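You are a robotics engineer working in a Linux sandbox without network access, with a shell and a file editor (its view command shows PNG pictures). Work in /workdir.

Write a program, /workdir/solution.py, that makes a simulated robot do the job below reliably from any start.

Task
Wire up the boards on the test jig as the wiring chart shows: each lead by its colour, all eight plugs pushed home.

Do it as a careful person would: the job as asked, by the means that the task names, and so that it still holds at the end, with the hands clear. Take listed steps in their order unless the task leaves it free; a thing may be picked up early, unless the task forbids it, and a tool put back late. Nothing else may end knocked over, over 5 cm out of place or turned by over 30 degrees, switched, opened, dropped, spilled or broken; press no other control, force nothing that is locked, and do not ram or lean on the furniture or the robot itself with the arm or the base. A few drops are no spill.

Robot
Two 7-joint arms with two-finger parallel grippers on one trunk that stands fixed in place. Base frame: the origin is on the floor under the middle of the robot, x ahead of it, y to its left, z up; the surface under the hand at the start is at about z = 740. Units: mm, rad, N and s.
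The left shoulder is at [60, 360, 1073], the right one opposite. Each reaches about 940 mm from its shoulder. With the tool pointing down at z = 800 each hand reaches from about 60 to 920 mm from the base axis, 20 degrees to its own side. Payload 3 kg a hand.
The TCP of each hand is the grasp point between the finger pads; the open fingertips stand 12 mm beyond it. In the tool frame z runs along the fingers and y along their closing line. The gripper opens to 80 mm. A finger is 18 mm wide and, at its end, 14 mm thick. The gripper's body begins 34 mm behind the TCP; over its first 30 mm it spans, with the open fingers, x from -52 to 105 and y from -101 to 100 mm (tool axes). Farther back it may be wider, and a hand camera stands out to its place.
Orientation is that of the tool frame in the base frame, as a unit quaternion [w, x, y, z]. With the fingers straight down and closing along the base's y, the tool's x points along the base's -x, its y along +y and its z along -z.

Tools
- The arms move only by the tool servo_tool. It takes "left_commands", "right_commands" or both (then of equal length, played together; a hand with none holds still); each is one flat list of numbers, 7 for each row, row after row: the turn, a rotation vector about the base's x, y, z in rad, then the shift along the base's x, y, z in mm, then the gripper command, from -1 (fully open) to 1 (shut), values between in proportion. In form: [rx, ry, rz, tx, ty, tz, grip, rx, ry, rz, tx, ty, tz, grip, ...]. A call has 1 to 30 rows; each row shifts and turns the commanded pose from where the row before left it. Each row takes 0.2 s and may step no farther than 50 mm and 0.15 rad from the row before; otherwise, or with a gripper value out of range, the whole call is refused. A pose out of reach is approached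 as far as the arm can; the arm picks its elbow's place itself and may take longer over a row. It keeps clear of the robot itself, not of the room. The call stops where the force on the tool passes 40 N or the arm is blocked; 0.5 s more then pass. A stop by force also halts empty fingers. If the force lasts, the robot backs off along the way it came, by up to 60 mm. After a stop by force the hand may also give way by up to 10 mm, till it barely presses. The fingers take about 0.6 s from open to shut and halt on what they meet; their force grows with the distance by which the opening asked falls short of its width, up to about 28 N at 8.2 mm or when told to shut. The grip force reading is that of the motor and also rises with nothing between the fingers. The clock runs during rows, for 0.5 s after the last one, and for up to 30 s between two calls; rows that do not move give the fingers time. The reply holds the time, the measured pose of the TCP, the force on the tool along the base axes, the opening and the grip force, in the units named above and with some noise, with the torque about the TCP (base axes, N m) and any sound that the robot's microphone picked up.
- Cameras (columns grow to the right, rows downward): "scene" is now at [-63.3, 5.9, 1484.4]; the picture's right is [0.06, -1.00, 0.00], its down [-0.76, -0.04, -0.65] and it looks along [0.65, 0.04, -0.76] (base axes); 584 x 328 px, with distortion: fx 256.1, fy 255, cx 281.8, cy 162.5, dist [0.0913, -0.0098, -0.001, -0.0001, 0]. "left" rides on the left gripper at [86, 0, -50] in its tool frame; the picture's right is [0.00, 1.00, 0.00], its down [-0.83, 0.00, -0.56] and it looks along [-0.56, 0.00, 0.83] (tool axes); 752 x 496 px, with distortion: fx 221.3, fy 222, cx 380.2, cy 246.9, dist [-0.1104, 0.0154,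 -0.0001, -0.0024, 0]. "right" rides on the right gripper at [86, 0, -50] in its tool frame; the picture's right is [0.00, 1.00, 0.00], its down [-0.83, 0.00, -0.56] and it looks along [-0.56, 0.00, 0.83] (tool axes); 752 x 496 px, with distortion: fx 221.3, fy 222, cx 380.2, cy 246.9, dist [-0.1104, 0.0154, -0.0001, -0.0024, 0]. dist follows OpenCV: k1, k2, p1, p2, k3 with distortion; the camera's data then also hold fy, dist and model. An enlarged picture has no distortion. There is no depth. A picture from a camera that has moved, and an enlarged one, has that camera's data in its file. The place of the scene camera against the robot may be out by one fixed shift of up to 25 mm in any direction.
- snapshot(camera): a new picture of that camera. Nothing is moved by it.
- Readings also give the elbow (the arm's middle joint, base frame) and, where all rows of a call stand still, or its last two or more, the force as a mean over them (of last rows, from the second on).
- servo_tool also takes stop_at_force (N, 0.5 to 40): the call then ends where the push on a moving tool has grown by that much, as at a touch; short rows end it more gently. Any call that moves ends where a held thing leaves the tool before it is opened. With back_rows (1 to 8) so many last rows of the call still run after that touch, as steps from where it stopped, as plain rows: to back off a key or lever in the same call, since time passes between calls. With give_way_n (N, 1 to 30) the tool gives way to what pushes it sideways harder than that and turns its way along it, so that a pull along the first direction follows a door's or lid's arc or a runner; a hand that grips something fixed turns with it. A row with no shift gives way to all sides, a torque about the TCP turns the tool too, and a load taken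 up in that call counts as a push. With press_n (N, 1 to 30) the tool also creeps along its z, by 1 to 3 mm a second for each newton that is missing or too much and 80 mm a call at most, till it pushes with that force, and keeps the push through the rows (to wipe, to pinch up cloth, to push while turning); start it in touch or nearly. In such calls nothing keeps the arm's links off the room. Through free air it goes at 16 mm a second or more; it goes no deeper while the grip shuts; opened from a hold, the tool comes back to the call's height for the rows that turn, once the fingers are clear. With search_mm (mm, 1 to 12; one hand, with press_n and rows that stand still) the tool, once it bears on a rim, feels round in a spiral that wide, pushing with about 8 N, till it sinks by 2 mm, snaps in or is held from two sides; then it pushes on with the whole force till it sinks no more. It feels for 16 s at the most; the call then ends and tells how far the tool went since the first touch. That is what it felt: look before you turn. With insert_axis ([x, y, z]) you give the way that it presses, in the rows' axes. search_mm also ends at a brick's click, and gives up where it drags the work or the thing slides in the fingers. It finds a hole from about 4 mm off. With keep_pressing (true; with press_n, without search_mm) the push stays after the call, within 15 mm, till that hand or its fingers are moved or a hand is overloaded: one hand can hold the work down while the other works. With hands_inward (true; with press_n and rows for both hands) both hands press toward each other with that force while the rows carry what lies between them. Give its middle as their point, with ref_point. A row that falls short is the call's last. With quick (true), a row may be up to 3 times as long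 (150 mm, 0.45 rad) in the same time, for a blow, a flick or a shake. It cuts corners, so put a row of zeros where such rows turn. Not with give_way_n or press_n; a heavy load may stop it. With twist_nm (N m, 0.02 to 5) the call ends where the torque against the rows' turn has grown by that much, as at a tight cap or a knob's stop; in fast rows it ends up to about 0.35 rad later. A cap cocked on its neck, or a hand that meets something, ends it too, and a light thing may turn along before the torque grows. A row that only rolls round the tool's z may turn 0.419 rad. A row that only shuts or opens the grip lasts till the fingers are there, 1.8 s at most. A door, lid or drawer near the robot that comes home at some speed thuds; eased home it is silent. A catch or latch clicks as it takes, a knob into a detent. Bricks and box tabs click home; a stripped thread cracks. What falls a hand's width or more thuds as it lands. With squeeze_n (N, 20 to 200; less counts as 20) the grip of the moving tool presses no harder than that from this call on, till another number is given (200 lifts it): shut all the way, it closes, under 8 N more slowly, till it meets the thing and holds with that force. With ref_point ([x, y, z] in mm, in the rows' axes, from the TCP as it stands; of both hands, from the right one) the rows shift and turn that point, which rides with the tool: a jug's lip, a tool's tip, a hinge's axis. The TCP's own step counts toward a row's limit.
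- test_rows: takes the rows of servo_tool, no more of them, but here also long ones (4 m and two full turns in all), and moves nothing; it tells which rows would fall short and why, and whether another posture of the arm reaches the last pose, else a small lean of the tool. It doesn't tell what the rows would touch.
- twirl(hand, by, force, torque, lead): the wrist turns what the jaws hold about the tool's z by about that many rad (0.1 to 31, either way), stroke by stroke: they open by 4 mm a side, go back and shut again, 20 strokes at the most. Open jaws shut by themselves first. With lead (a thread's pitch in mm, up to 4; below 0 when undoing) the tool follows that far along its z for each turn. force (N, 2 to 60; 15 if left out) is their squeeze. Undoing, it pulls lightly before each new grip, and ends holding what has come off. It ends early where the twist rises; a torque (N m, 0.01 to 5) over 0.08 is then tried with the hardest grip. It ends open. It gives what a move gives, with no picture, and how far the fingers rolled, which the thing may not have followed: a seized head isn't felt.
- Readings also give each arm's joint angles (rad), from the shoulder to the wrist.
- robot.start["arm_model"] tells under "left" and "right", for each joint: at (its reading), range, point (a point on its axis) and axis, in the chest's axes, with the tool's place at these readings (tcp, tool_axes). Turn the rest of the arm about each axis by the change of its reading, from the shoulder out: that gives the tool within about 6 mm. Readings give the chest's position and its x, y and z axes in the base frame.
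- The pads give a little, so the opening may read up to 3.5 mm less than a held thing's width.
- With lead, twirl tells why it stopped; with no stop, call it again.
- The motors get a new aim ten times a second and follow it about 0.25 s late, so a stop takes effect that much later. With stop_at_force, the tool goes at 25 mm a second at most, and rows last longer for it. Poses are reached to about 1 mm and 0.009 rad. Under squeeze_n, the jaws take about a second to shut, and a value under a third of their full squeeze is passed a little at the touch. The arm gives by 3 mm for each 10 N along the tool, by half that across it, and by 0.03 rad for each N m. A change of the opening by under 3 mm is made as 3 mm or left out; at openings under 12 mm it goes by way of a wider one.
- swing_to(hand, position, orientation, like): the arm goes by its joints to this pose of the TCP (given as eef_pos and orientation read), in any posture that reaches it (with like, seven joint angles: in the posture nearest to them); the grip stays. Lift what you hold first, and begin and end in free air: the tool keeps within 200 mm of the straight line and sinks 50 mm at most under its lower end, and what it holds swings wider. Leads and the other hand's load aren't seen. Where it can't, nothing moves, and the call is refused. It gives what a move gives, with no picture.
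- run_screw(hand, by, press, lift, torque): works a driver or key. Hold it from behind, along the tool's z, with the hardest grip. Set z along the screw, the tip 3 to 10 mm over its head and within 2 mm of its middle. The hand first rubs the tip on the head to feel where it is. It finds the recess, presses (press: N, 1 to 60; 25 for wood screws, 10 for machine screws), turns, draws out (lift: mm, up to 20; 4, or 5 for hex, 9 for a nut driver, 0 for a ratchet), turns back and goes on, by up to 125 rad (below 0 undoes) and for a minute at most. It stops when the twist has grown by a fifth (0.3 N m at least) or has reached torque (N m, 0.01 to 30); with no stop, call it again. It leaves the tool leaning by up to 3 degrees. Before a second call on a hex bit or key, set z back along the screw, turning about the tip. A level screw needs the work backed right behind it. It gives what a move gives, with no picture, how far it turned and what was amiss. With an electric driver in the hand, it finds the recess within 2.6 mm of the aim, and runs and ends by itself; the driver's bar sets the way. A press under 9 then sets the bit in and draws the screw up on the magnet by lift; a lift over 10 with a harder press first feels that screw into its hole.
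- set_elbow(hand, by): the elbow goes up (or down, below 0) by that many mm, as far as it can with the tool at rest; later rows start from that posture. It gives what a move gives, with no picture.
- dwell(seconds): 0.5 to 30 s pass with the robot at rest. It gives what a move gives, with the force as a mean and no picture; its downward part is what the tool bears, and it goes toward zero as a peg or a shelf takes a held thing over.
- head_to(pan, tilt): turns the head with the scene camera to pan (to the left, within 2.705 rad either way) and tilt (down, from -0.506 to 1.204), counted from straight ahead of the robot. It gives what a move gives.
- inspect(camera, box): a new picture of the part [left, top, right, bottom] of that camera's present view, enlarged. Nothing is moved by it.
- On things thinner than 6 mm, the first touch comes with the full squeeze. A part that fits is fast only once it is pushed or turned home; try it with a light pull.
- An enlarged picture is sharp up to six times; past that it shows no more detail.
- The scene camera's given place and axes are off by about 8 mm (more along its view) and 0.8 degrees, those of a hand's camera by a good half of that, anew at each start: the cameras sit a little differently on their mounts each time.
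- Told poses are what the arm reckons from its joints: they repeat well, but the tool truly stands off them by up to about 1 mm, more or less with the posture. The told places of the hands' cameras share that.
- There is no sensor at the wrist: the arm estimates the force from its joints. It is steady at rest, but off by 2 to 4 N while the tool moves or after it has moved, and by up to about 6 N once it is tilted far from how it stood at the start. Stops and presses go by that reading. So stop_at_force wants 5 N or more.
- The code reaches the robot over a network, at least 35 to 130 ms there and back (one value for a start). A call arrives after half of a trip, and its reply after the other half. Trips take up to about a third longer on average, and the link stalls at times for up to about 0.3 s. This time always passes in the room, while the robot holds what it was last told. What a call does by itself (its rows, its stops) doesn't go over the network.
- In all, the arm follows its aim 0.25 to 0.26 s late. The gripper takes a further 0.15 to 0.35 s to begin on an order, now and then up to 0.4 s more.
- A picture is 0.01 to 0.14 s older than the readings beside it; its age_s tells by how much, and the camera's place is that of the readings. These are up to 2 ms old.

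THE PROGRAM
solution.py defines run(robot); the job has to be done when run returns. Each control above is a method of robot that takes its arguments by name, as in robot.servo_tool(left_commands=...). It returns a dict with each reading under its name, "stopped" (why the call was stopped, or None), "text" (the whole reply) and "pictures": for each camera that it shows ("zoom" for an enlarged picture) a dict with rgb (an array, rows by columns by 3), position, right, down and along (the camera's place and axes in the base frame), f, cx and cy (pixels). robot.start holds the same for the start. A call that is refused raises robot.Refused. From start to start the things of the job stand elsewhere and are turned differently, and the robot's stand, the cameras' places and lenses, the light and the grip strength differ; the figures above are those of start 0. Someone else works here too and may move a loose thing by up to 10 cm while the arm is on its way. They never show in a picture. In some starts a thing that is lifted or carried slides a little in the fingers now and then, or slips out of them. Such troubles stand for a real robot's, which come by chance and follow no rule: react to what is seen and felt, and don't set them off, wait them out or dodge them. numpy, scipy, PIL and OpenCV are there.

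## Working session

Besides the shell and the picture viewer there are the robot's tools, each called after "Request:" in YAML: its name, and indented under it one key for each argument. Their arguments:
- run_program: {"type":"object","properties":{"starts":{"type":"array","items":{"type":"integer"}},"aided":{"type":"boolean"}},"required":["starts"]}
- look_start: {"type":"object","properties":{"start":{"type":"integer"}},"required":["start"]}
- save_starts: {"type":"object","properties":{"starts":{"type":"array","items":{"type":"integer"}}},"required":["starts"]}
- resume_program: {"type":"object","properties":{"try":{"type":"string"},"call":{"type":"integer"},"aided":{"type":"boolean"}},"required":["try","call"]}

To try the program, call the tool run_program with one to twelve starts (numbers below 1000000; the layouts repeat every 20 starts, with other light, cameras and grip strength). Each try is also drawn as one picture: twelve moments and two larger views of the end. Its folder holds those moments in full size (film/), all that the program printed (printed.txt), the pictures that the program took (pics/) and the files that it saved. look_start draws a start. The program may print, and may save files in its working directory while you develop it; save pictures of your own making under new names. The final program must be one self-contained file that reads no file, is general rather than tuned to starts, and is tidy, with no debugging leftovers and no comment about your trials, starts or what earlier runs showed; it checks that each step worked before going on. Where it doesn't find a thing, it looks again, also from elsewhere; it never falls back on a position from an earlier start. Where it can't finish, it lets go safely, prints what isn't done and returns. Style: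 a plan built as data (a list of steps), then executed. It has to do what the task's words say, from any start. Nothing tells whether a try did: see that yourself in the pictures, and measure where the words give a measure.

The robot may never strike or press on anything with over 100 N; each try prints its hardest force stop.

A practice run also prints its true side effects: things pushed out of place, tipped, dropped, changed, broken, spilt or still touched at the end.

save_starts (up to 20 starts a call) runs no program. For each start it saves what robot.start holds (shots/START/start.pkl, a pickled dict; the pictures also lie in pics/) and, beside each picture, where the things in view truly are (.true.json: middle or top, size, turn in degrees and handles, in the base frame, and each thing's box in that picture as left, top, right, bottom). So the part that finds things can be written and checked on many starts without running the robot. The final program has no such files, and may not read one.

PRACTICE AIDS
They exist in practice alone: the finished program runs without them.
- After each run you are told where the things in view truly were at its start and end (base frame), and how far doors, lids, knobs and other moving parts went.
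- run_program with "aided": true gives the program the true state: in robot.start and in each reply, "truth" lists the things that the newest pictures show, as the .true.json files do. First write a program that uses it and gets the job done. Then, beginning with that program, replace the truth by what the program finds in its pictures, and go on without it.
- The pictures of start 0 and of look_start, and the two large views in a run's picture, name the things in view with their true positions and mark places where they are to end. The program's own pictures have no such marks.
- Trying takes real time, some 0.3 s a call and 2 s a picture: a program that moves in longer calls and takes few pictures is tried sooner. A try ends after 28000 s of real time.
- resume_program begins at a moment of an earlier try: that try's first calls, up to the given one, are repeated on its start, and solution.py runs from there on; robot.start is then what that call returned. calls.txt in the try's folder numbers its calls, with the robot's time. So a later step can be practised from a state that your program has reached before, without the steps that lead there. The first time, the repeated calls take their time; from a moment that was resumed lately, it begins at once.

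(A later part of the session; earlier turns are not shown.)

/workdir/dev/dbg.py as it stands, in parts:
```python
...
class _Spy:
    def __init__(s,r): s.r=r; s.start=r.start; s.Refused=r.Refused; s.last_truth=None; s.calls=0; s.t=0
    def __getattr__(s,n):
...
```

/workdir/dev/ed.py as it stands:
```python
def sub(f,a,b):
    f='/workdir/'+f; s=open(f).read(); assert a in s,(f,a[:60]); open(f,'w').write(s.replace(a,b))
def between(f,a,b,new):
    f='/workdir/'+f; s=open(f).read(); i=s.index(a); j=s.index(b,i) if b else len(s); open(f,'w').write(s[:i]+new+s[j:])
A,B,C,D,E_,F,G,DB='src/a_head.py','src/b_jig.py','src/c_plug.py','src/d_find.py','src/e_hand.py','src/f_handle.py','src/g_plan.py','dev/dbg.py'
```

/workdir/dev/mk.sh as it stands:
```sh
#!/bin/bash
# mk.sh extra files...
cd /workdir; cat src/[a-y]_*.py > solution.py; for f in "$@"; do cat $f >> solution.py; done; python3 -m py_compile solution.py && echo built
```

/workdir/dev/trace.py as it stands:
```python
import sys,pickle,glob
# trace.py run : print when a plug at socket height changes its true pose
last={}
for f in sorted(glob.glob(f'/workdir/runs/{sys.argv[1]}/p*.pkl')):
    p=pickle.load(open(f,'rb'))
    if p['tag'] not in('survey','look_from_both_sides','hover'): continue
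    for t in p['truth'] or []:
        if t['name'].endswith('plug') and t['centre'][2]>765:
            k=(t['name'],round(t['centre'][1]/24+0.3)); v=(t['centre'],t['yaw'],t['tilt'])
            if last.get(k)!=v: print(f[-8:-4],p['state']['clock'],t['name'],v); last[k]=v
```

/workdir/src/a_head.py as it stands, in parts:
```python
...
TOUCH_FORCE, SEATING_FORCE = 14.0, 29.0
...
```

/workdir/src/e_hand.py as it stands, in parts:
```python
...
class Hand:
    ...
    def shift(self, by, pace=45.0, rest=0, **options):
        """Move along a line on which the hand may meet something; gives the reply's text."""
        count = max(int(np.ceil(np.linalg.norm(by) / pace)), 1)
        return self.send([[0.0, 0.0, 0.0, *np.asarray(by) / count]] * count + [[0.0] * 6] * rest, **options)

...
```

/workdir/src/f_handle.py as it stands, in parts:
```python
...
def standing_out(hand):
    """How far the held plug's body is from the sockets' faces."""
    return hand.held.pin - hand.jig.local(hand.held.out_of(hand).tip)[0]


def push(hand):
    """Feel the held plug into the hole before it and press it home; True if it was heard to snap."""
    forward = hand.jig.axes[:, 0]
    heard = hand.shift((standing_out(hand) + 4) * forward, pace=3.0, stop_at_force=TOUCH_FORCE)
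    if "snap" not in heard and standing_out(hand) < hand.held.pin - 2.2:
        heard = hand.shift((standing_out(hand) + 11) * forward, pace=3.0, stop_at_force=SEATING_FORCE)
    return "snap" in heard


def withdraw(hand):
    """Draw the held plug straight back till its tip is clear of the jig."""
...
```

```bash
cd /workdir; sed -i 's/s.calls=0; s.t=0$/s.calls=0; s.t=0; s.elbow=0/' dev/dbg.py; grep -n "s.elbow" dev/dbg.py; cd dev; ./mk.sh dev/dbg.py; cd ..; cat src/b_jig.py src/c_plug.py src/d_find.py
```

```text
50:    def __init__(s,r): s.r=r; s.start=r.start; s.Refused=r.Refused; s.last_truth=None; s.calls=0; s.t=0; s.elbow=0
56:            if n!='inspect' and 'left_elbow' in out: s.elbow=max(getattr(s,'elbow',0),out['left_elbow'][1])
71:    finally: print(' '.join(_SUM),'| t',s.t,'pics',_N[0],'elbow',s.elbow)
built
# ---------------------------------------------------------------- seeing the jig

@dataclass
class Jig:
    """The middle of the row of holes, and the heading along which plugs go in."""
    middle: np.ndarray
    yaw: float

    @property
    def axes(self):
        return turned(self.yaw)

    @property
    def table(self):
        return self.middle[2] - HOLE_HEIGHT

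    def at(self, ahead, left, up=0.0):
        return self.middle + self.axes @ np.array([ahead, left, up])

    def local(self, points):
        return (points - self.middle) @ self.axes

    def hole(self, letter):
        return self.at(0.0, SOCKETS[letter][0])

    def seated(self, letter, colour):
        """A plug as it sits when it is home."""
        return Plug(colour, self.at(-BODY_LENGTH / 2, SOCKETS[letter][0]), self.axes)


def find_holes(view, height, yaw=0.0):
    """Dark spots with a socket's shape and size, as (pixel, kind, place)."""
    grey = cv2.GaussianBlur(view.rgb.astype(np.float32).mean(2), (0, 0), 0.7) + 4
    middle = view.on_plane(np.array(grey.shape[::-1]) / 2, height * UP, UP)
    size = int(np.clip(12 * view.scale(middle), 7, 121))
    darkness = grey / cv2.morphologyEx(grey, cv2.MORPH_CLOSE, np.ones((size, size), np.uint8))
    face = turned(yaw)
    holes = []
    for level in (0.42, 0.55, 0.68):
        count, labels, stats, centres = cv2.connectedComponentsWithStats((darkness < level).astype(np.uint8))
        for i in range(1, count):
            left, top, wide, high, area = stats[i]
            pixel = centres[i]
            cut = min(left, top, grey.shape[1] - left - wide, grey.shape[0] - top - high) < 2
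            if cut or area < 8 or any(np.hypot(*(pixel - h[0])) < max(wide, high) / 2 for h in holes):
                continue
            place = view.on_plane(pixel, height * UP, UP)
            if not 30 < (place - view.place) @ view.axes[:, 2] < 900:
                continue
            rows, columns = np.nonzero(labels[top:top + high, left:left + wide] == i)
            spread = np.cov(columns, rows) + np.eye(2) / 12
            if area < 0.91 * 4 * np.pi * np.sqrt(np.linalg.det(spread)):
                continue
            to_face = np.linalg.pinv((view.project(place + face.T[1:]) - pixel).T)
            extent = 4 * np.sqrt(np.diag(to_face @ spread @ to_face.T))
            misfit = {kind: np.abs(np.log(extent / known)).max() for kind, known in HOLE_SIZE.items()}
            kind = min(misfit, key=misfit.get)
            if misfit[kind] < 0.35:
                holes.append((pixel, kind, place))
    return holes


def match_row(holes, eye):
    """The jig whose row of sockets explains most of the holes seen from eye, or None."""
    places = np.array([hole[2] for hole in holes])
    offsets = np.array([offset for offset, _ in SOCKETS.values()])
    alike = np.array([[(kind == "flat") == (hole[1] == "flat") for hole in holes] for _, kind in SOCKETS.values()])
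    best, jig = 4.2, None
    for i, j in permutations(range(len(holes)), 2):
        step = places[i] - places[j]
        length = np.linalg.norm(step)
        if length < 150 or step[1] < 0.85 * length:
            continue
        spans = np.abs((offsets[:, None] - offsets) / length - 1) < 0.12
        for a, b in zip(*np.nonzero(spans & alike[:, [i]] & alike[:, j])):
            along = step / (offsets[a] - offsets[b])
            row = places[j] + np.outer(offsets - offsets[b], along)
            miss = np.where(alike, np.linalg.norm(row[:, None] - places, axis=2), np.inf).min(1)
            score = np.clip(1 - (miss / 4.5) ** 2, 0, None).sum()
            if score > best:
                middle = eye + (places[j] - offsets[b] * along - eye) / np.linalg.norm(along)
                best, jig = score, Jig(middle, heading(along) - np.pi / 2)
    return jig


def adjust(sightings, jig, mount):
    """Fit the jig's place and the camera's mount to the holes seen in several views.

    Gives the jig, the mount and, for each view, the number of holes that agree with them.
    """
    def pair_up(view, holes, gate):
        pairs = []
        for letter, (_, kind) in SOCKETS.items():
            pixel = view.project(jig.hole(letter))
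            alike = [h[0] for h in holes if (h[1] == "flat") == (kind == "flat")]
            near = min(alike, key=lambda p: np.hypot(*(p - pixel)), default=None)
            if near is not None and np.hypot(*(near - pixel)) < gate * view.scale(jig.hole(letter)):
                pairs.append((letter, near))
        return pairs

    def residuals(values):
        trial = Jig(values[6:9], values[9])
        out = [values[:3] / 15, values[3:6] / 0.025, [(values[8] - TABLE_Z - HOLE_HEIGHT) / 1.5]]
        for (view, _), pairs in zip(sightings, paired):
            view.remount(values[:6])
            for letter, pixel in pairs:
                hole = trial.hole(letter)
                out.append((view.project(hole) - pixel) / (0.5 + 0.25 * view.scale(hole)))
        return np.concatenate(out)

    for gate in (14.0, 4.0, 1.5):
        for view, _ in sightings:
            view.remount(mount)
        paired = [pair_up(view, holes, gate) for view, holes in sightings]
        start = np.concatenate([mount, jig.middle, [jig.yaw]])
        values = least_squares(residuals, start, loss="soft_l1", x_scale=[1] * 3 + [0.005] * 3 + [1] * 3 + [0.005]).x
        mount, jig = values[:6], Jig(values[6:9], values[9])
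    for view, _ in sightings:
        view.remount(mount)
    return jig, mount, [len(pair_up(view, holes, 1.0)) for view, holes in sightings]


# ---------------------------------------------------------------- reading the chart

def chart_sheet(jig, spacing):
    """A grid of points over the place behind the jig where the chart leans; rows run downward."""
    left, up = np.meshgrid(np.arange(330.0, -330.0, -spacing), np.arange(240.0, 20.0, -spacing))
    return jig.middle + np.stack([115 + up / 3, left, up], -1) @ jig.axes.T


def line_ends(mask):
    """The columns at which the largest U-shaped line in a mask has its two upper ends, or None."""
    count, labels, stats, _ = cv2.connectedComponentsWithStats(mask.astype(np.uint8))
    for i in sorted(range(1, count), key=lambda i: -stats[i, 4]):
        left, top, wide, high, area = stats[i]
        if min(wide, high) < 22 or area > 0.65 * wide * high:
            continue
        shape = labels[top:top + high, left:left + wide] == i
        filled = np.flatnonzero(shape[:high // 2].any(0))
        legs = np.split(filled, np.flatnonzero(np.diff(filled) > 5) + 1)
        if len(legs) == 2 and all(len(leg) < 20 for leg in legs):
            return [left + leg[0] + np.nonzero(shape[:high // 2, leg[0]:leg[-1] + 1])[1].mean() for leg in legs]
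    return None


def read_chart(view, jig):
    """For each colour, the two sockets that its line joins on the chart; None if that is not clear.

    The chart draws the row of sockets to scale, so the lines' ends are matched against that row.
    """
    masks = colour_masks(view.sample(view.rgb, chart_sheet(jig, 1.0)))
    ends = {colour: line_ends(mask) for colour, mask in masks.items()}
    if None in ends.values():
        return None
    columns = np.concatenate(list(ends.values()))
    letters = list(SOCKETS)
    row = -np.array([offset for offset, _ in SOCKETS.values()])
    fits = np.array([[kind == LEADS[colour]["kind"] for _, kind in SOCKETS.values()] for colour in ends for _ in "ab"])
    readings = set()
    for scale in np.arange(0.4, 0.9, 0.005):
        for anchor in row[fits[0]]:
            drawn = columns[0] + scale * (row - anchor)
            nearest = np.where(fits, np.abs(columns[:, None] - drawn), np.inf).argmin(1)
            curve = np.polyfit(row[nearest], columns, 2) if len(set(nearest)) == 8 else None
            if curve is not None and abs(curve[0]) < 1.5e-4 * scale and \
                    np.abs(np.polyval(curve, row[nearest]) - columns).max() < 7 * scale:
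                readings.add(tuple(nearest))
    if len(readings) != 1:
        return None
    nearest = readings.pop()
    return {colour: (letters[nearest[2 * k]], letters[nearest[2 * k + 1]]) for k, colour in enumerate(ends)}


# ---------------------------------------------------------------- seeing the leads

def colour_masks(rgb):
    """For each lead, the pixels that have its colour."""
    smooth = cv2.GaussianBlur(rgb.astype(np.float32), (0, 0), 0.8)
    hue, saturation, value = cv2.split(cv2.cvtColor(smooth, cv2.COLOR_RGB2HSV))
    masks = {}
    for colour, lead in LEADS.items():
        masks[colour] = ((hue >= lead["hue"][0]) & (hue <= lead["hue"][1])
                         & (saturation > lead["vivid"]) & (saturation * value > 11))
    return masks


@dataclass
class Plug:
    """The middle of a plug's body and its axes: x toward the pin, z up."""
    colour: str
    place: np.ndarray
    axes: np.ndarray

    @property
    def yaw(self):
        return heading(self.axes[:, 0])

    @property
    def pitch(self):
        return float(np.arcsin(self.axes[2, 0]))

    @property
    def width(self):
        return LEADS[self.colour]["width"]

    @property
    def pin(self):
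        return LEADS[self.colour]["pin"]

    @property
    def tip(self):
        return self.at([BODY_LENGTH / 2 + self.pin, 0.0, 0.0])

    def at(self, points):
        return self.place + np.asarray(points, float) @ self.axes.T

    def moved(self, step):
        """The plug shifted by step[:3] and turned by step[3:], in its own axes."""
        return Plug(self.colour, self.at(step[:3]), self.axes @ Rotation.from_rotvec(step[3:]).as_matrix())

    def within(self, frame):
        """The plug as told in a frame that has a place and axes."""
        return Plug(self.colour, (self.place - frame.place) @ frame.axes, frame.axes.T @ self.axes)

    def out_of(self, frame):
        return Plug(self.colour, frame.place + frame.axes @ self.place, frame.axes @ self.axes)

    def parts(self):
        """Points on its body, its sleeve and the start of its cord, in its own axes."""
        around = np.linspace(0, 2 * np.pi, 24, endpoint=False)
        ring = np.stack([np.zeros(24), np.cos(around), np.sin(around)], 1)
        ball = np.concatenate([ring * np.cos(a) + [np.sin(a), 0, 0] for a in np.linspace(-np.pi / 2, np.pi / 2, 13)])
        core = np.array([BODY_LENGTH, self.width, BODY_HEIGHT]) / 2 - BODY_ROUNDING
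        corners = np.array([[x, y, z] for x in (-1, 1) for y in (-1, 1) for z in (-1, 1)])
        body = np.concatenate([c * core + BODY_ROUNDING * ball[np.all(ball * c > -1e-6, 1)] for c in corners])
        rear = np.array([-BODY_LENGTH / 2, 0, 0])
        end = rear - [SLEEVE_LENGTH, 0, 0]
        sleeve = np.concatenate([rear + SLEEVE_RADII[0] * ring, end + SLEEVE_RADII[1] * ring])
        cord = np.concatenate([end + CORD_RADIUS * ring, end - [12, 0, 0] + 1.4 * CORD_RADIUS * ring])
        return body, sleeve, cord


def outline(view, plug):
    """Points along a plug's outline in a view (in the plug's axes) and their outward normals."""
    parts = plug.parts()
    pixels = [view.project(plug.at(part)).astype(np.float32) for part in parts]
    hulls = [cv2.convexHull(p, returnPoints=False)[:, 0] for p in pixels]
    scale = view.scale(plug.place)
    points, normals = [], []
    for k in (0, 1):
        ring = np.append(hulls[k], hulls[k][0])
        edges = np.diff(pixels[k][ring], axis=0)
        lengths = np.hypot(*edges.T) + 1e-9
        run = np.append(0, np.cumsum(lengths))
        marks = np.arange(0.3, run[-1] - 1e-3, 0.7 * scale)
        edge = np.searchsorted(run, marks) - 1
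        share = ((marks - run[edge]) / lengths[edge])[:, None]
        point = parts[k][ring[edge]] * (1 - share) + parts[k][ring[edge + 1]] * share
        pixel = view.project(plug.at(point))
        normal = edges[edge][:, ::-1] * [1, -1] / lengths[edge, None]
        normal *= np.sign(np.sum(normal * (pixel - pixels[k].mean(0)), 1))[:, None]
        clear = [all(cv2.pointPolygonTest(pixels[o][hulls[o]], tuple(p), True) < -0.6 * scale
                     for o in range(3) if o != k) for p in pixel]
        points.append(point[clear])
        normals.append(normal[clear])
    return np.concatenate(points), np.concatenate(normals)


def find_edges(view, plug, points, normals, reach):
    """How far along its normal each outline point lies from the colour's edge; NaN where there is none."""
    scale = view.scale(plug.place)
    band = max(int(0.8 * scale), 3)
    steps = np.arange(-int(reach * scale) - band - 3, int(reach * scale) + band + 4)
    lines = (view.project(plug.at(points))[:, None] + steps[:, None] * normals[:, None]).astype(np.float32)

    def along(image):
        return cv2.remap(image.astype(np.float32), lines[..., 0], lines[..., 1], cv2.INTER_LINEAR,
                         borderValue=float("nan"))

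    own, rgb = along(view.masks[plug.colour]), along(view.rgb)
    other = along(sum(mask for colour, mask in view.masks.items() if colour != plug.colour))
    total = np.cumsum(np.nan_to_num(own, nan=0.5), 1)
    at = np.arange(band + 3, len(steps) - band - 3)
    fall = (2 * total[:, at] - total[:, at - band] - total[:, at + band]) / band
    best = np.argmax(fall - 0.25 * np.abs(steps[at]) / steps[-1], 1)
    found = np.full(len(points), np.nan)
    for i, k in enumerate(at[best]):
        if fall[i, best[i]] < 0.7 or not other[i, k:k + band + 1].mean() < 0.5:
            continue
        profile = rgb[i, k - 5:k + 7]
        chroma = profile - profile.mean(1, keepdims=True)
        inside, outside = chroma[:2].mean(0), chroma[-2:].mean(0)
        share = (chroma - outside) @ (inside - outside) / (np.sum((inside - outside) ** 2) + 1e-6)
        found[i] = steps[k] - 5.5 + np.clip(share, 0, 1).sum()
    return found


def fit_plug(views, guess, slack, usable=None):
    """Fit a plug's outline to the views. slack is how far it may lie from the guess in each of its
    six ways; usable(points) picks the outline points that count. Gives the plug and the share of
    its outline that was found in place.
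    """
    slack = np.asarray(slack, float)
    step, agreement = np.zeros(6), 0.0
    for reach in (4.0, 4.0, 2.0, 1.5, 1.0, 0.8):
        plug, edges = guess.moved(step), []
        for view in views:
            points, normals = outline(view, plug)
            keep = view.shows(plug.at(points), 3)
            if usable is not None:
                keep &= usable(plug.at(points))
            points, normals = points[keep], normals[keep]
            if len(points) < 12:
                return guess, 0.0
            offsets = find_edges(view, plug, points, normals, reach)
            target = np.sum(view.project(plug.at(points)) * normals, 1) + offsets
            edges.append((view, points, normals, target))

        def misses(values):
            trial = guess.moved(values)
            return np.concatenate([(np.sum(view.project(trial.at(points)) * normals, 1) - target) / view.scale(plug.place)
                                   for view, points, normals, target in edges])

        def residuals(values):
            miss = np.nan_to_num(misses(values))
            soft = np.sign(miss) * np.sqrt(np.log1p((miss / (0.2 * reach)) ** 2)) * 0.2 * reach
            return np.concatenate([soft / 0.5, values / slack])

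        step = least_squares(residuals, step, x_scale=[1, 1, 1, 0.05, 0.05, 0.05], max_nfev=15).x
        tolerance = 0.35 + 0.7 / views[0].scale(plug.place)
        agreement = float(np.mean(np.abs(np.nan_to_num(misses(step), nan=9.0)) < tolerance))
    return guess.moved(step), agreement


def best_fit(views, guesses, slack, usable=None):
    """The best of the fits from several guesses; a good one ends the search."""
    fits = []
    for guess in guesses:
        fits.append(fit_plug(views, guess, slack, usable))
        if fits[-1][1] > 0.85:
            break
    return max(fits, key=lambda fit: fit[1])


def plug_stencils(width, yaw, spacing):
    """Weights for where a plug heading along yaw shows its colour from above, and for where it doesn't."""
    span = np.arange(-24, 25) * spacing
    ahead, left = np.meshgrid(span, span, indexing="ij")
    x, y = ahead * np.cos(yaw) + left * np.sin(yaw), np.abs(left * np.cos(yaw) - ahead * np.sin(yaw))
    body = (np.abs(x) < BODY_LENGTH / 2) & (y < width / 2)
    tail = (x < -BODY_LENGTH / 2) & (x > -32) & (y < 3)
    beside = (x > -28) & (x < 20) & (y > width / 2 + 4) & (y < width / 2 + 9)
    before = (x > 20) & (x < 32) & (y < width / 2)
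    return 0.7 * body / body.sum() + 0.3 * tail / tail.sum(), 0.7 * beside / beside.sum() + 0.4 * before / before.sum()


def table_grid(jig, height, spacing):
    """Points over the table in front of the jig; rows run ahead and columns to the left."""
    ahead, left = np.meshgrid(np.arange(-340.0, -10.0, spacing), np.arange(-440.0, 440.0, spacing), indexing="ij")
    return jig.middle + np.stack([ahead, left, np.full_like(left, height - HOLE_HEIGHT)], -1) @ jig.axes.T


def lying_plugs(view, jig, colour):
    """The plugs of one colour that a view shows on the table, as (likeness, plug), the likeliest first."""
    spacing, yaws = 1.5, np.linspace(-np.pi, np.pi, 36, endpoint=False)
    grid = table_grid(jig, BODY_HEIGHT / 2, spacing)
    own = view.sample(view.masks[colour].astype(np.float32), grid)
    covered = view.sample(sum(view.masks.values()).astype(np.float32), grid)
    stencils = [plug_stencils(LEADS[colour]["width"], yaw, spacing) for yaw in yaws]
    scores = np.array([cv2.filter2D(own + 0.4 * (covered - own), -1, inside) - cv2.filter2D(own, -1, outside)
                       for inside, outside in stencils])
    best, found = scores.max(0), []
    while best.max() > 0.6 and len(found) < 4:
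        cell = np.unravel_index(best.argmax(), best.shape)
        guess = Plug(colour, grid[cell], turned(jig.yaw + yaws[scores[:, cell[0], cell[1]].argmax()]))
        plug, agreement = fit_plug([view], guess, [5, 5, 1, 0.05, 0.05, 0.2])
        if best[cell] + agreement > 1.15:
            found.append((best[cell] + agreement, plug))
        along, across, _ = np.moveaxis(np.abs((grid - guess.place) @ guess.axes), -1, 0)
        best[(along < 28) & (across < 13)] = 0
    return sorted(found, key=lambda pair: -pair[0])


def shows_colour(view, plug):
    """The share of a plug's body at which a view has the plug's colour."""
    along, across = np.meshgrid(np.linspace(-13, 7, 11), np.linspace(-4, 4, 5))
    points = plug.at(np.stack([along, across, np.zeros_like(along)], -1))
    return float(view.sample(view.masks[plug.colour].astype(np.float32), points).mean())


class Surroundings:
    """The points round a plug, in its axes, that cords take up, and those that other plugs or the jig do.

    A point counts as taken where every view shows a lead at it, and two agree on the colour.
    """

    def __init__(self, views, jig, plug):
        local = np.stack(np.meshgrid(np.arange(-57.0, 15.0), np.arange(-38.0, 39.0), np.arange(-5.0, 36.0)), -1)
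        local = local.reshape(-1, local.shape[2], 3)
        points = plug.at(local)
        votes, bulk, covered = dict.fromkeys(LEADS, 0), dict.fromkeys(LEADS, 0), True
        for view in views:
            scale = view.scale(plug.place)
            masks = {colour: mask.astype(np.float32) for colour, mask in view.masks.items()}
            covered &= view.sample(cv2.erode(sum(masks.values()), disc(1.4 * scale)), points) > 0.5
            for colour, mask in masks.items():
                votes[colour] += view.sample(mask, points) > 0.5
                bulk[colour] += view.sample(cv2.morphologyEx(mask, cv2.MORPH_OPEN, disc(11.5 * scale)), points) > 0.5
        beyond_itself = np.abs(local[..., 1]) > np.where(local[..., 0] < -25, 9, plug.width / 2 + 2)
        votes[plug.colour] *= beyond_itself
        bulk[plug.colour] *= beyond_itself
        ahead, _, up = np.moveaxis(jig.local(points), -1, 0)
        self.half_width = plug.width / 2
        self.cords = local[covered & (np.max(list(votes.values()), 0) >= 2)]
        self.solids = local[covered & (np.max(list(bulk.values()), 0) >= 2) | (ahead > np.where(up < -10, -11, -1))]

    def in_the_way(self, points, grip, beside):
        """How many of the points lie over the fingertips of a grip, up to some way beside the plug."""
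        along, lift = grip
        return int(np.sum((np.abs(points[:, 0] - along) < FINGER_WIDTH / 2 + 0.5) & (points[:, 2] > lift - FINGERTIP + 1)
                          & (np.abs(points[:, 1]) < self.half_width + beside)))

    def hindrance(self, grip):
        """Below 1 a grip can be made. Fingertips may press a cord aside or down, if they stop above it."""
        span = FINGER_GAP + FINGER_THICKNESS + 1
        hard = self.in_the_way(self.solids, grip, span) + self.in_the_way(self.cords, grip, FINGER_GAP - 1)
        pressed = self.in_the_way(self.cords, grip, span)
        soft = min(pressed / 4000, 0.5) if grip[1] > FINGERTIP - 3 else min(pressed / 12, 1.0)
        return max(hard - 5, 0) / 20 + soft

    def freest(self, grips):
        return min(grips, key=lambda grip: self.hindrance(grip) + 0.02 * grips.index(grip))

    @property
    def cord_behind(self):
        """Whether the plug's shoulders would hook a cord if it were drawn backward."""
        return np.sum((self.cords[:, 0] < -BODY_LENGTH / 2) & (np.abs(self.cords[:, 1]) < self.half_width + 1)) > 20
```

Request:
run_program:
  starts: [0]
  aided: true

```text
start 0: the program ran to its end; ended at 504 s after 355 calls; force stops 0; side effects: none; picture: runs/012_start0/film.png
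truly, at the start (base frame, mm): yellow lead middle [549.0, 216.0, 743.0]; yellow plug middle [626.0, 288.0, 747.0], turned -67.0 degrees; yellow plug middle [654.0, 221.0, 747.0], turned -67.0 degrees; orange lead middle [494.0, 133.0, 743.0]; orange plug middle [599.0, 154.0, 747.0], turned -95.0 degrees; orange plug middle [584.0, 85.0, 747.0], turned -98.0 degrees; blue lead middle [494.0, -67.0, 743.0]; blue plug middle [599.0, -75.0, 747.0], turned -115.0 degrees; blue plug middle [569.0, -141.0, 747.0], turned -115.0 degrees; green lead middle [447.0, -214.0, 743.0]; green plug middle [552.0, -196.0, 747.0], turned -100.0 degrees; green plug middle [540.0, -267.0, 747.0], turned -100.0 degrees; cloth middle [599.0, -576.0, 760.0], its own corners [[507.0, -542.0, 753.0], [544.0, -590.0, 741.0], [655.0, -671.0, 743.0], [600.0, -502.0, 741.0]], 23% lying open; wiring chart middle [895.0, -14.0, 873.0], turned -90.0 degrees
truly, at the end (base frame, mm): yellow lead middle [589.0, 214.0, 756.0]; yellow plug middle [685.0, 274.0, 772.0], turned -90.0 degrees; yellow plug middle [685.0, 154.0, 772.0], turned -90.0 degrees; orange lead middle [587.0, 74.0, 757.0]; orange plug middle [685.0, 104.0, 772.0], turned -90.0 degrees; orange plug middle [685.0, 46.0, 772.0], turned -90.0 degrees; blue lead middle [587.0, -135.0, 756.0]; blue plug middle [684.0, -98.0, 772.0], turned -90.0 degrees; blue plug middle [684.0, -171.0, 772.0], turned -90.0 degrees; green lead middle [602.0, -155.0, 762.0]; green plug middle [687.0, -50.0, 772.0], turned -90.0 degrees; green plug middle [687.0, -261.0, 772.0], turned -90.0 degrees; cloth middle [599.0, -576.0, 760.0], its own corners [[507.0, -542.0, 753.0], [544.0, -590.0, 741.0], [655.0, -671.0, 743.0], [600.0, -502.0, 741.0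]], 23% lying open
All eight plugs are home.
~G J H E D C A G K miss miss ?K ?J ?H ?G ?E ?D ?C ?A POP ?A ?C ?D ?E ?G ?H ?J ?K | t 503.6 pics 117 elbow 406.9
```

```bash
cd /workdir; cat dev/log.sh; dev/log.sh runs/012_start0 170 | grep -v "fit\|pic " | tail -75
```

```text
#!/bin/bash
grep -v '\[pic' /workdir/runs/$1/log.txt | sed "s/: the force on the tool changed.*/ touch/; s/'stops so far[^']*',\? \?//; s/; the commanded.*//; s/'hardest press[^']*',\? \?//" | grep -v '\[\] \]$' | cut -c1-${2:-170}grep: /workdir/runs/runs/012_start0/log.txt: No such file or directory
```

View /workdir/runs/012_start0/film.png

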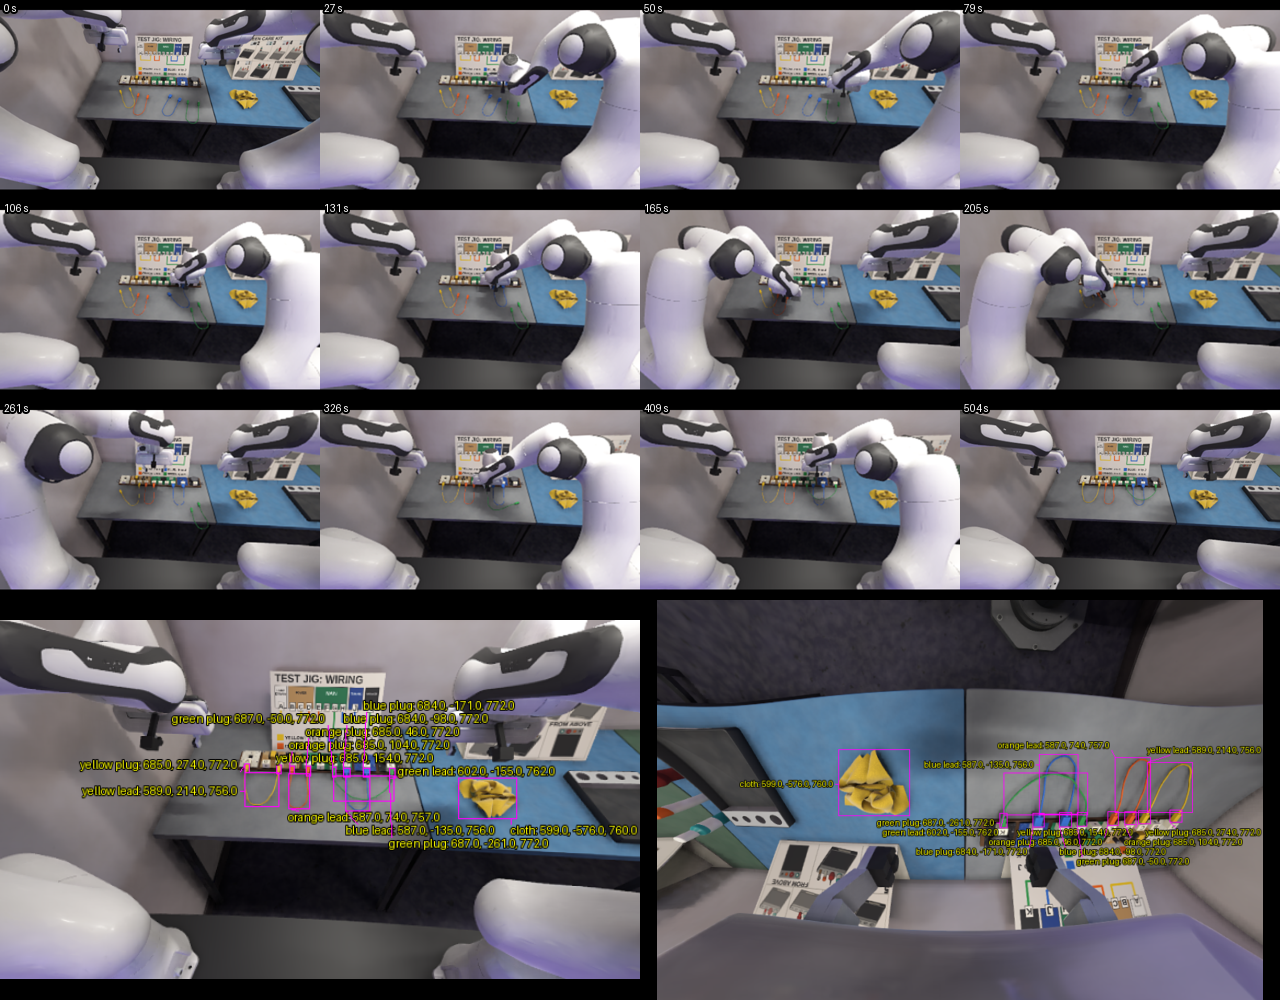

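```bash
cd /workdir; dev/log.sh 012_start0 170 | grep -v "fit" | grep -n "STEP\|push\|socket\|swing\|pop\|snap\|hover" | cut -c1-170 | tail -90
```

```text
1:  [swing right [-0.168, -0.367, 0.159, 2.51, 0.068, 0.995, -0.056] [26.1, -341.1, 1397.0] None ]
2:  [swing left [0.831, -0.04, -0.209, 2.588, -0.752, 0.351, 1.304] [118.9, 320.9, 1392.1] None ]
4:  [swing left [0.168, -0.365, -0.162, 2.512, -0.063, 0.99, 0.056] [25.9, 379.0, 1396.9] None ]
5:  [swing right [0.253, -0.04, 0.372, 2.592, -0.724, 0.333, 1.283] [115.0, -315.3, 1391.9] None ]
7:  [swing right [0.298, 0.398, 0.284, 1.695, 0.03, 1.283, 0.56] [239.8, -280.9, 1333.9] None ]
10:STEP move_aside G right green [ 549.7 -197.5  746.5] y-11 p-1 [ 479.5 -214.9  747.2] call 36
11:    hover green [ 549.8 -196.4  746.8] y-10 p-0 [0. 0. 0. 0. 0. 0. 0. 0. 0. 0. 0. 0.] False
15:STEP plug_in J right blue [ 569.3 -142.2  746.6] y-25 p-1 None call 53
16:    hover blue [ 569.1 -141.7  747.1] y-25 p0 [0. 0. 0. 0. 0. 0. 0. 0. 0. 0. 0. 0.] False
23:  [call 72 right [683.0, -171.2, 779.2] F [-3.7, 0.2, 1.8] open 20.2 ['heard: snap', 'stopped in row 6 (right hand) touch
24:    push True blue [ 8.8 -0.5  0.4]
27:STEP plug_in H right blue [616.9 -72.1 746.3] y29 p-0 None call 77
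28:    hover blue [617.4 -71.5 746.9] y30 p-0 [0. 0. 0. 0. 0. 0. 0. 0. 0. 0. 0. 0.] False
35:  [call 96 right [683.3, -98.2, 779.5] F [-6.6, 0.1, 2.0] open 20.2 ['heard: snap', 'stopped in row 5 (right hand) touch
36:    push True blue [9.  0.4 0.2]
39:  [swing right [-0.173, -0.368, 0.166, 2.513, 0.072, 0.991, -0.052] [25.1, -340.0, 1397.1] None ]
40:STEP plug_in E left orange [584.2  84.2 746.8] y-7 p-0 None call 103
41:    hover orange [584.9  84.9 746.4] y-8 p0 [0. 0. 0. 0. 0. 0. 0. 0. 0. 0. 0. 0.] False
48:  [call 122 left [682.9, 45.3, 779.2] F [-6.4, 0.7, 7.2] open 13.2 ['heard: snap', 'stopped in row 6 (left hand) touch
49:    push True orange [ 9.6 -0.4  0.1]
50:  [swing left [0.675, 0.365, -0.168, 1.728, 0.19, 1.276, 0.438] [216.0, 253.0, 1339.1] None ]
53:STEP plug_in D left orange [608.2 155.4 746.6] y33 p-0 None call 128
54:    hover orange [608.2 154.8 746.3] y33 p-0 [0. 0. 0. 0. 0. 0. 0. 0. 0. 0. 0. 0.] False
61:  [call 147 left [683.6, 103.4, 777.9] F [-27.7, 4.1, 8.6] open 13.5 ['heard: snap'] ]
62:    push True orange [10.2 -0.3 -0.5]
65:STEP plug_in C left yellow [655.  222.4 746.4] y24 p-1 None call 152
66:    hover yellow [654.6 221.7 746.3] y23 p-0 [0. 0. 0. 0. 0. 0. 0. 0. 0. 0. 0. 0.] False
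73:  [call 171 left [684.4, 153.2, 777.2] F [-0.5, 0.9, 3.3] open 13.5 ['heard: snap', 'stopped in row 6 (left hand) touch
74:    push True yellow [11.  -0.5 -0.8]
77:STEP plug_in A left yellow [627.5 288.3 746.4] y32 p-1 None call 176
78:    hover yellow [627.4 287.2 746.5] y31 p-0 [0. 0. 0. 0. 0. 0. 0. 0. 0. 0. 0. 0.] False
84:  [call 194 left [681.7, 273.6, 778.7] F [7.8, -0.7, -0.2] open 13.5 ['heard: snap', 'stopped in row 6 (left hand) touch
85:    push True yellow [ 7.8 -0.2  0.3]
88:STEP plug_in G right green [ 484.8 -211.8  746.6] y2 p-2 None call 200
89:    hover green [ 484.  -213.7  746.9] y3 p-0 [0. 0. 0. 0. 0. 0. 0. 0. 0. 0. 0. 0.] False
96:  [call 219 right [683.3, -50.4, 779.1] F [-2.1, -0.7, 0.6] open 13.2 ['heard: snap', 'stopped in row 6 (right hand) touch
97:    push True green [14.3  0.1 -0.3]
100:STEP plug_in K right green [ 545.  -254.   746.5] y-78 p-2 None call 224
101:    hover green [ 544.8 -252.6  747.1] y-78 p0 [0. 0. 0. 0. 0. 0. 0. 0. 0. 0. 0. 0.] False
108:    push False green [ 1.3  0.8 -0.5]
114:    push False green [ 1.4  0.4 -0. ]
120:  [call 259 right [684.0, -261.3, 778.3] F [-6.2, -0.7, 3.4] open 13.5 ['heard: snap', 'stopped in row 5 (right hand) touch
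121:    push True green [14.4 -0.3 -1.1]
122:  [swing right [0.298, 0.389, 0.281, 1.705, 0.035, 1.269, 0.552] [237.9, -281.2, 1335.1] None ]
125:STEP make_sure K right None None call 265
126:    socket K (array([ 0.2, -0.1, -0.1]), np.True_)
127:STEP make_sure J right None None call 269
128:    socket J (array([ 0.1,  0.1, -0.4]), np.True_)
129:STEP make_sure H right None None call 273
130:    socket H (array([ 0.1,  0. , -0. ]), np.True_)
131:STEP make_sure G right None None call 277
132:    socket G (array([ 0.2, -0.7, -0.1]), np.True_)
133:  [swing right [-0.154, -0.367, 0.147, 2.51, 0.065, 0.995, -0.052] [25.0, -342.1, 1397.2] None ]
134:STEP make_sure E left None None call 284
135:    socket E (array([ 0.1,  0.2, -0.3]), np.True_)
136:STEP make_sure D left None None call 288
137:    socket D (array([ 0.3,  0.2, -0.2]), np.True_)
138:STEP make_sure C left None None call 292
139:    socket C (array([ 0.4,  0.1, -0.7]), np.True_)
140:STEP make_sure A left None None call 296
141:    socket A (array([-2.2,  0.4,  0.6]), np.False_)
142:    hover yellow [682.6 274.  771.6] y-0 p-1 [0. 0. 0. 0. 0. 0. 0. 0. 0. 0. 0. 0.] False
144:  [call 307 left [657.4, 273.6, 778.0] F [0.3, -1.1, 1.5] open 13.5 ['heard: pop'] ]
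150:  [call 315 left [683.3, 273.6, 777.4] F [-1.6, -0.1, 0.9] open 13.5 ['heard: snap', 'stopped in row 6 (left hand) touch
151:    push True yellow [10.5  0.1 -0. ]
154:STEP make_sure A left None None call 320
155:    socket A (array([ 0.3,  0.2, -0.8]), np.True_)
156:STEP make_sure C left None None call 324
157:    socket C (array([ 0.3,  0.1, -0.6]), np.True_)
158:STEP make_sure D left None None call 328
159:    socket D (array([ 0.4,  0.1, -0.1]), np.True_)
160:STEP make_sure E left None None call 332
161:    socket E (array([ 0.2, -0. , -0.1]), np.True_)
162:STEP make_sure G right None None call 338
163:    socket G (array([ 0.3, -0.6, -0. ]), np.True_)
164:STEP make_sure H right None None call 342
165:    socket H (array([ 0.1,  0.3, -0.3]), np.True_)
166:STEP make_sure J right None None call 346
167:    socket J (array([ 0.2,  0.2, -0.4]), np.True_)
168:STEP make_sure K right None None call 350
169:    socket K (array([-0.1, -0.1,  0.5]), np.True_)
```

```bash
cd /workdir/dev; python3 trace.py 012_start0 2>&1 | tail -20 || python3 trace.py ../runs/012_start0
```

```text
p026 109.6 blue plug ([684.0, -171.0, 772.0], -90.0, 91)
p033 145.5 blue plug ([684.0, -98.0, 772.0], -90.0, 90)
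p040 186.9 orange plug ([685.0, 46.0, 772.0], -90.0, 91)
p047 224.3 orange plug ([685.0, 104.0, 772.0], -90.0, 90)
p054 260.9 yellow plug ([685.0, 154.0, 772.0], -90.0, 91)
p061 295.0 yellow plug ([682.0, 274.0, 772.0], -90.0, 89)
p068 340.4 green plug ([687.0, -50.0, 772.0], -90.0, 90)
p079 398.4 green plug ([687.0, -261.0, 772.0], -90.0, 90)
p100 463.1 yellow plug ([685.0, 274.0, 772.0], -90.0, 91)
```

```bash
cd /workdir/dev; python3 - <<'E'
exec(open('ed.py').read())
sub(F,'''stop_at_force=SEATING_FORCE)
    return "snap" in heard
''','''stop_at_force=SEATING_FORCE)
    if "snap" in heard:
        hand.shift((max(standing_out(hand), 0.0) + 1.5) * forward, pace=1.5)
    return "snap" in heard
''')
E
./mk.sh dev/dbg.py
```

```text
built
```

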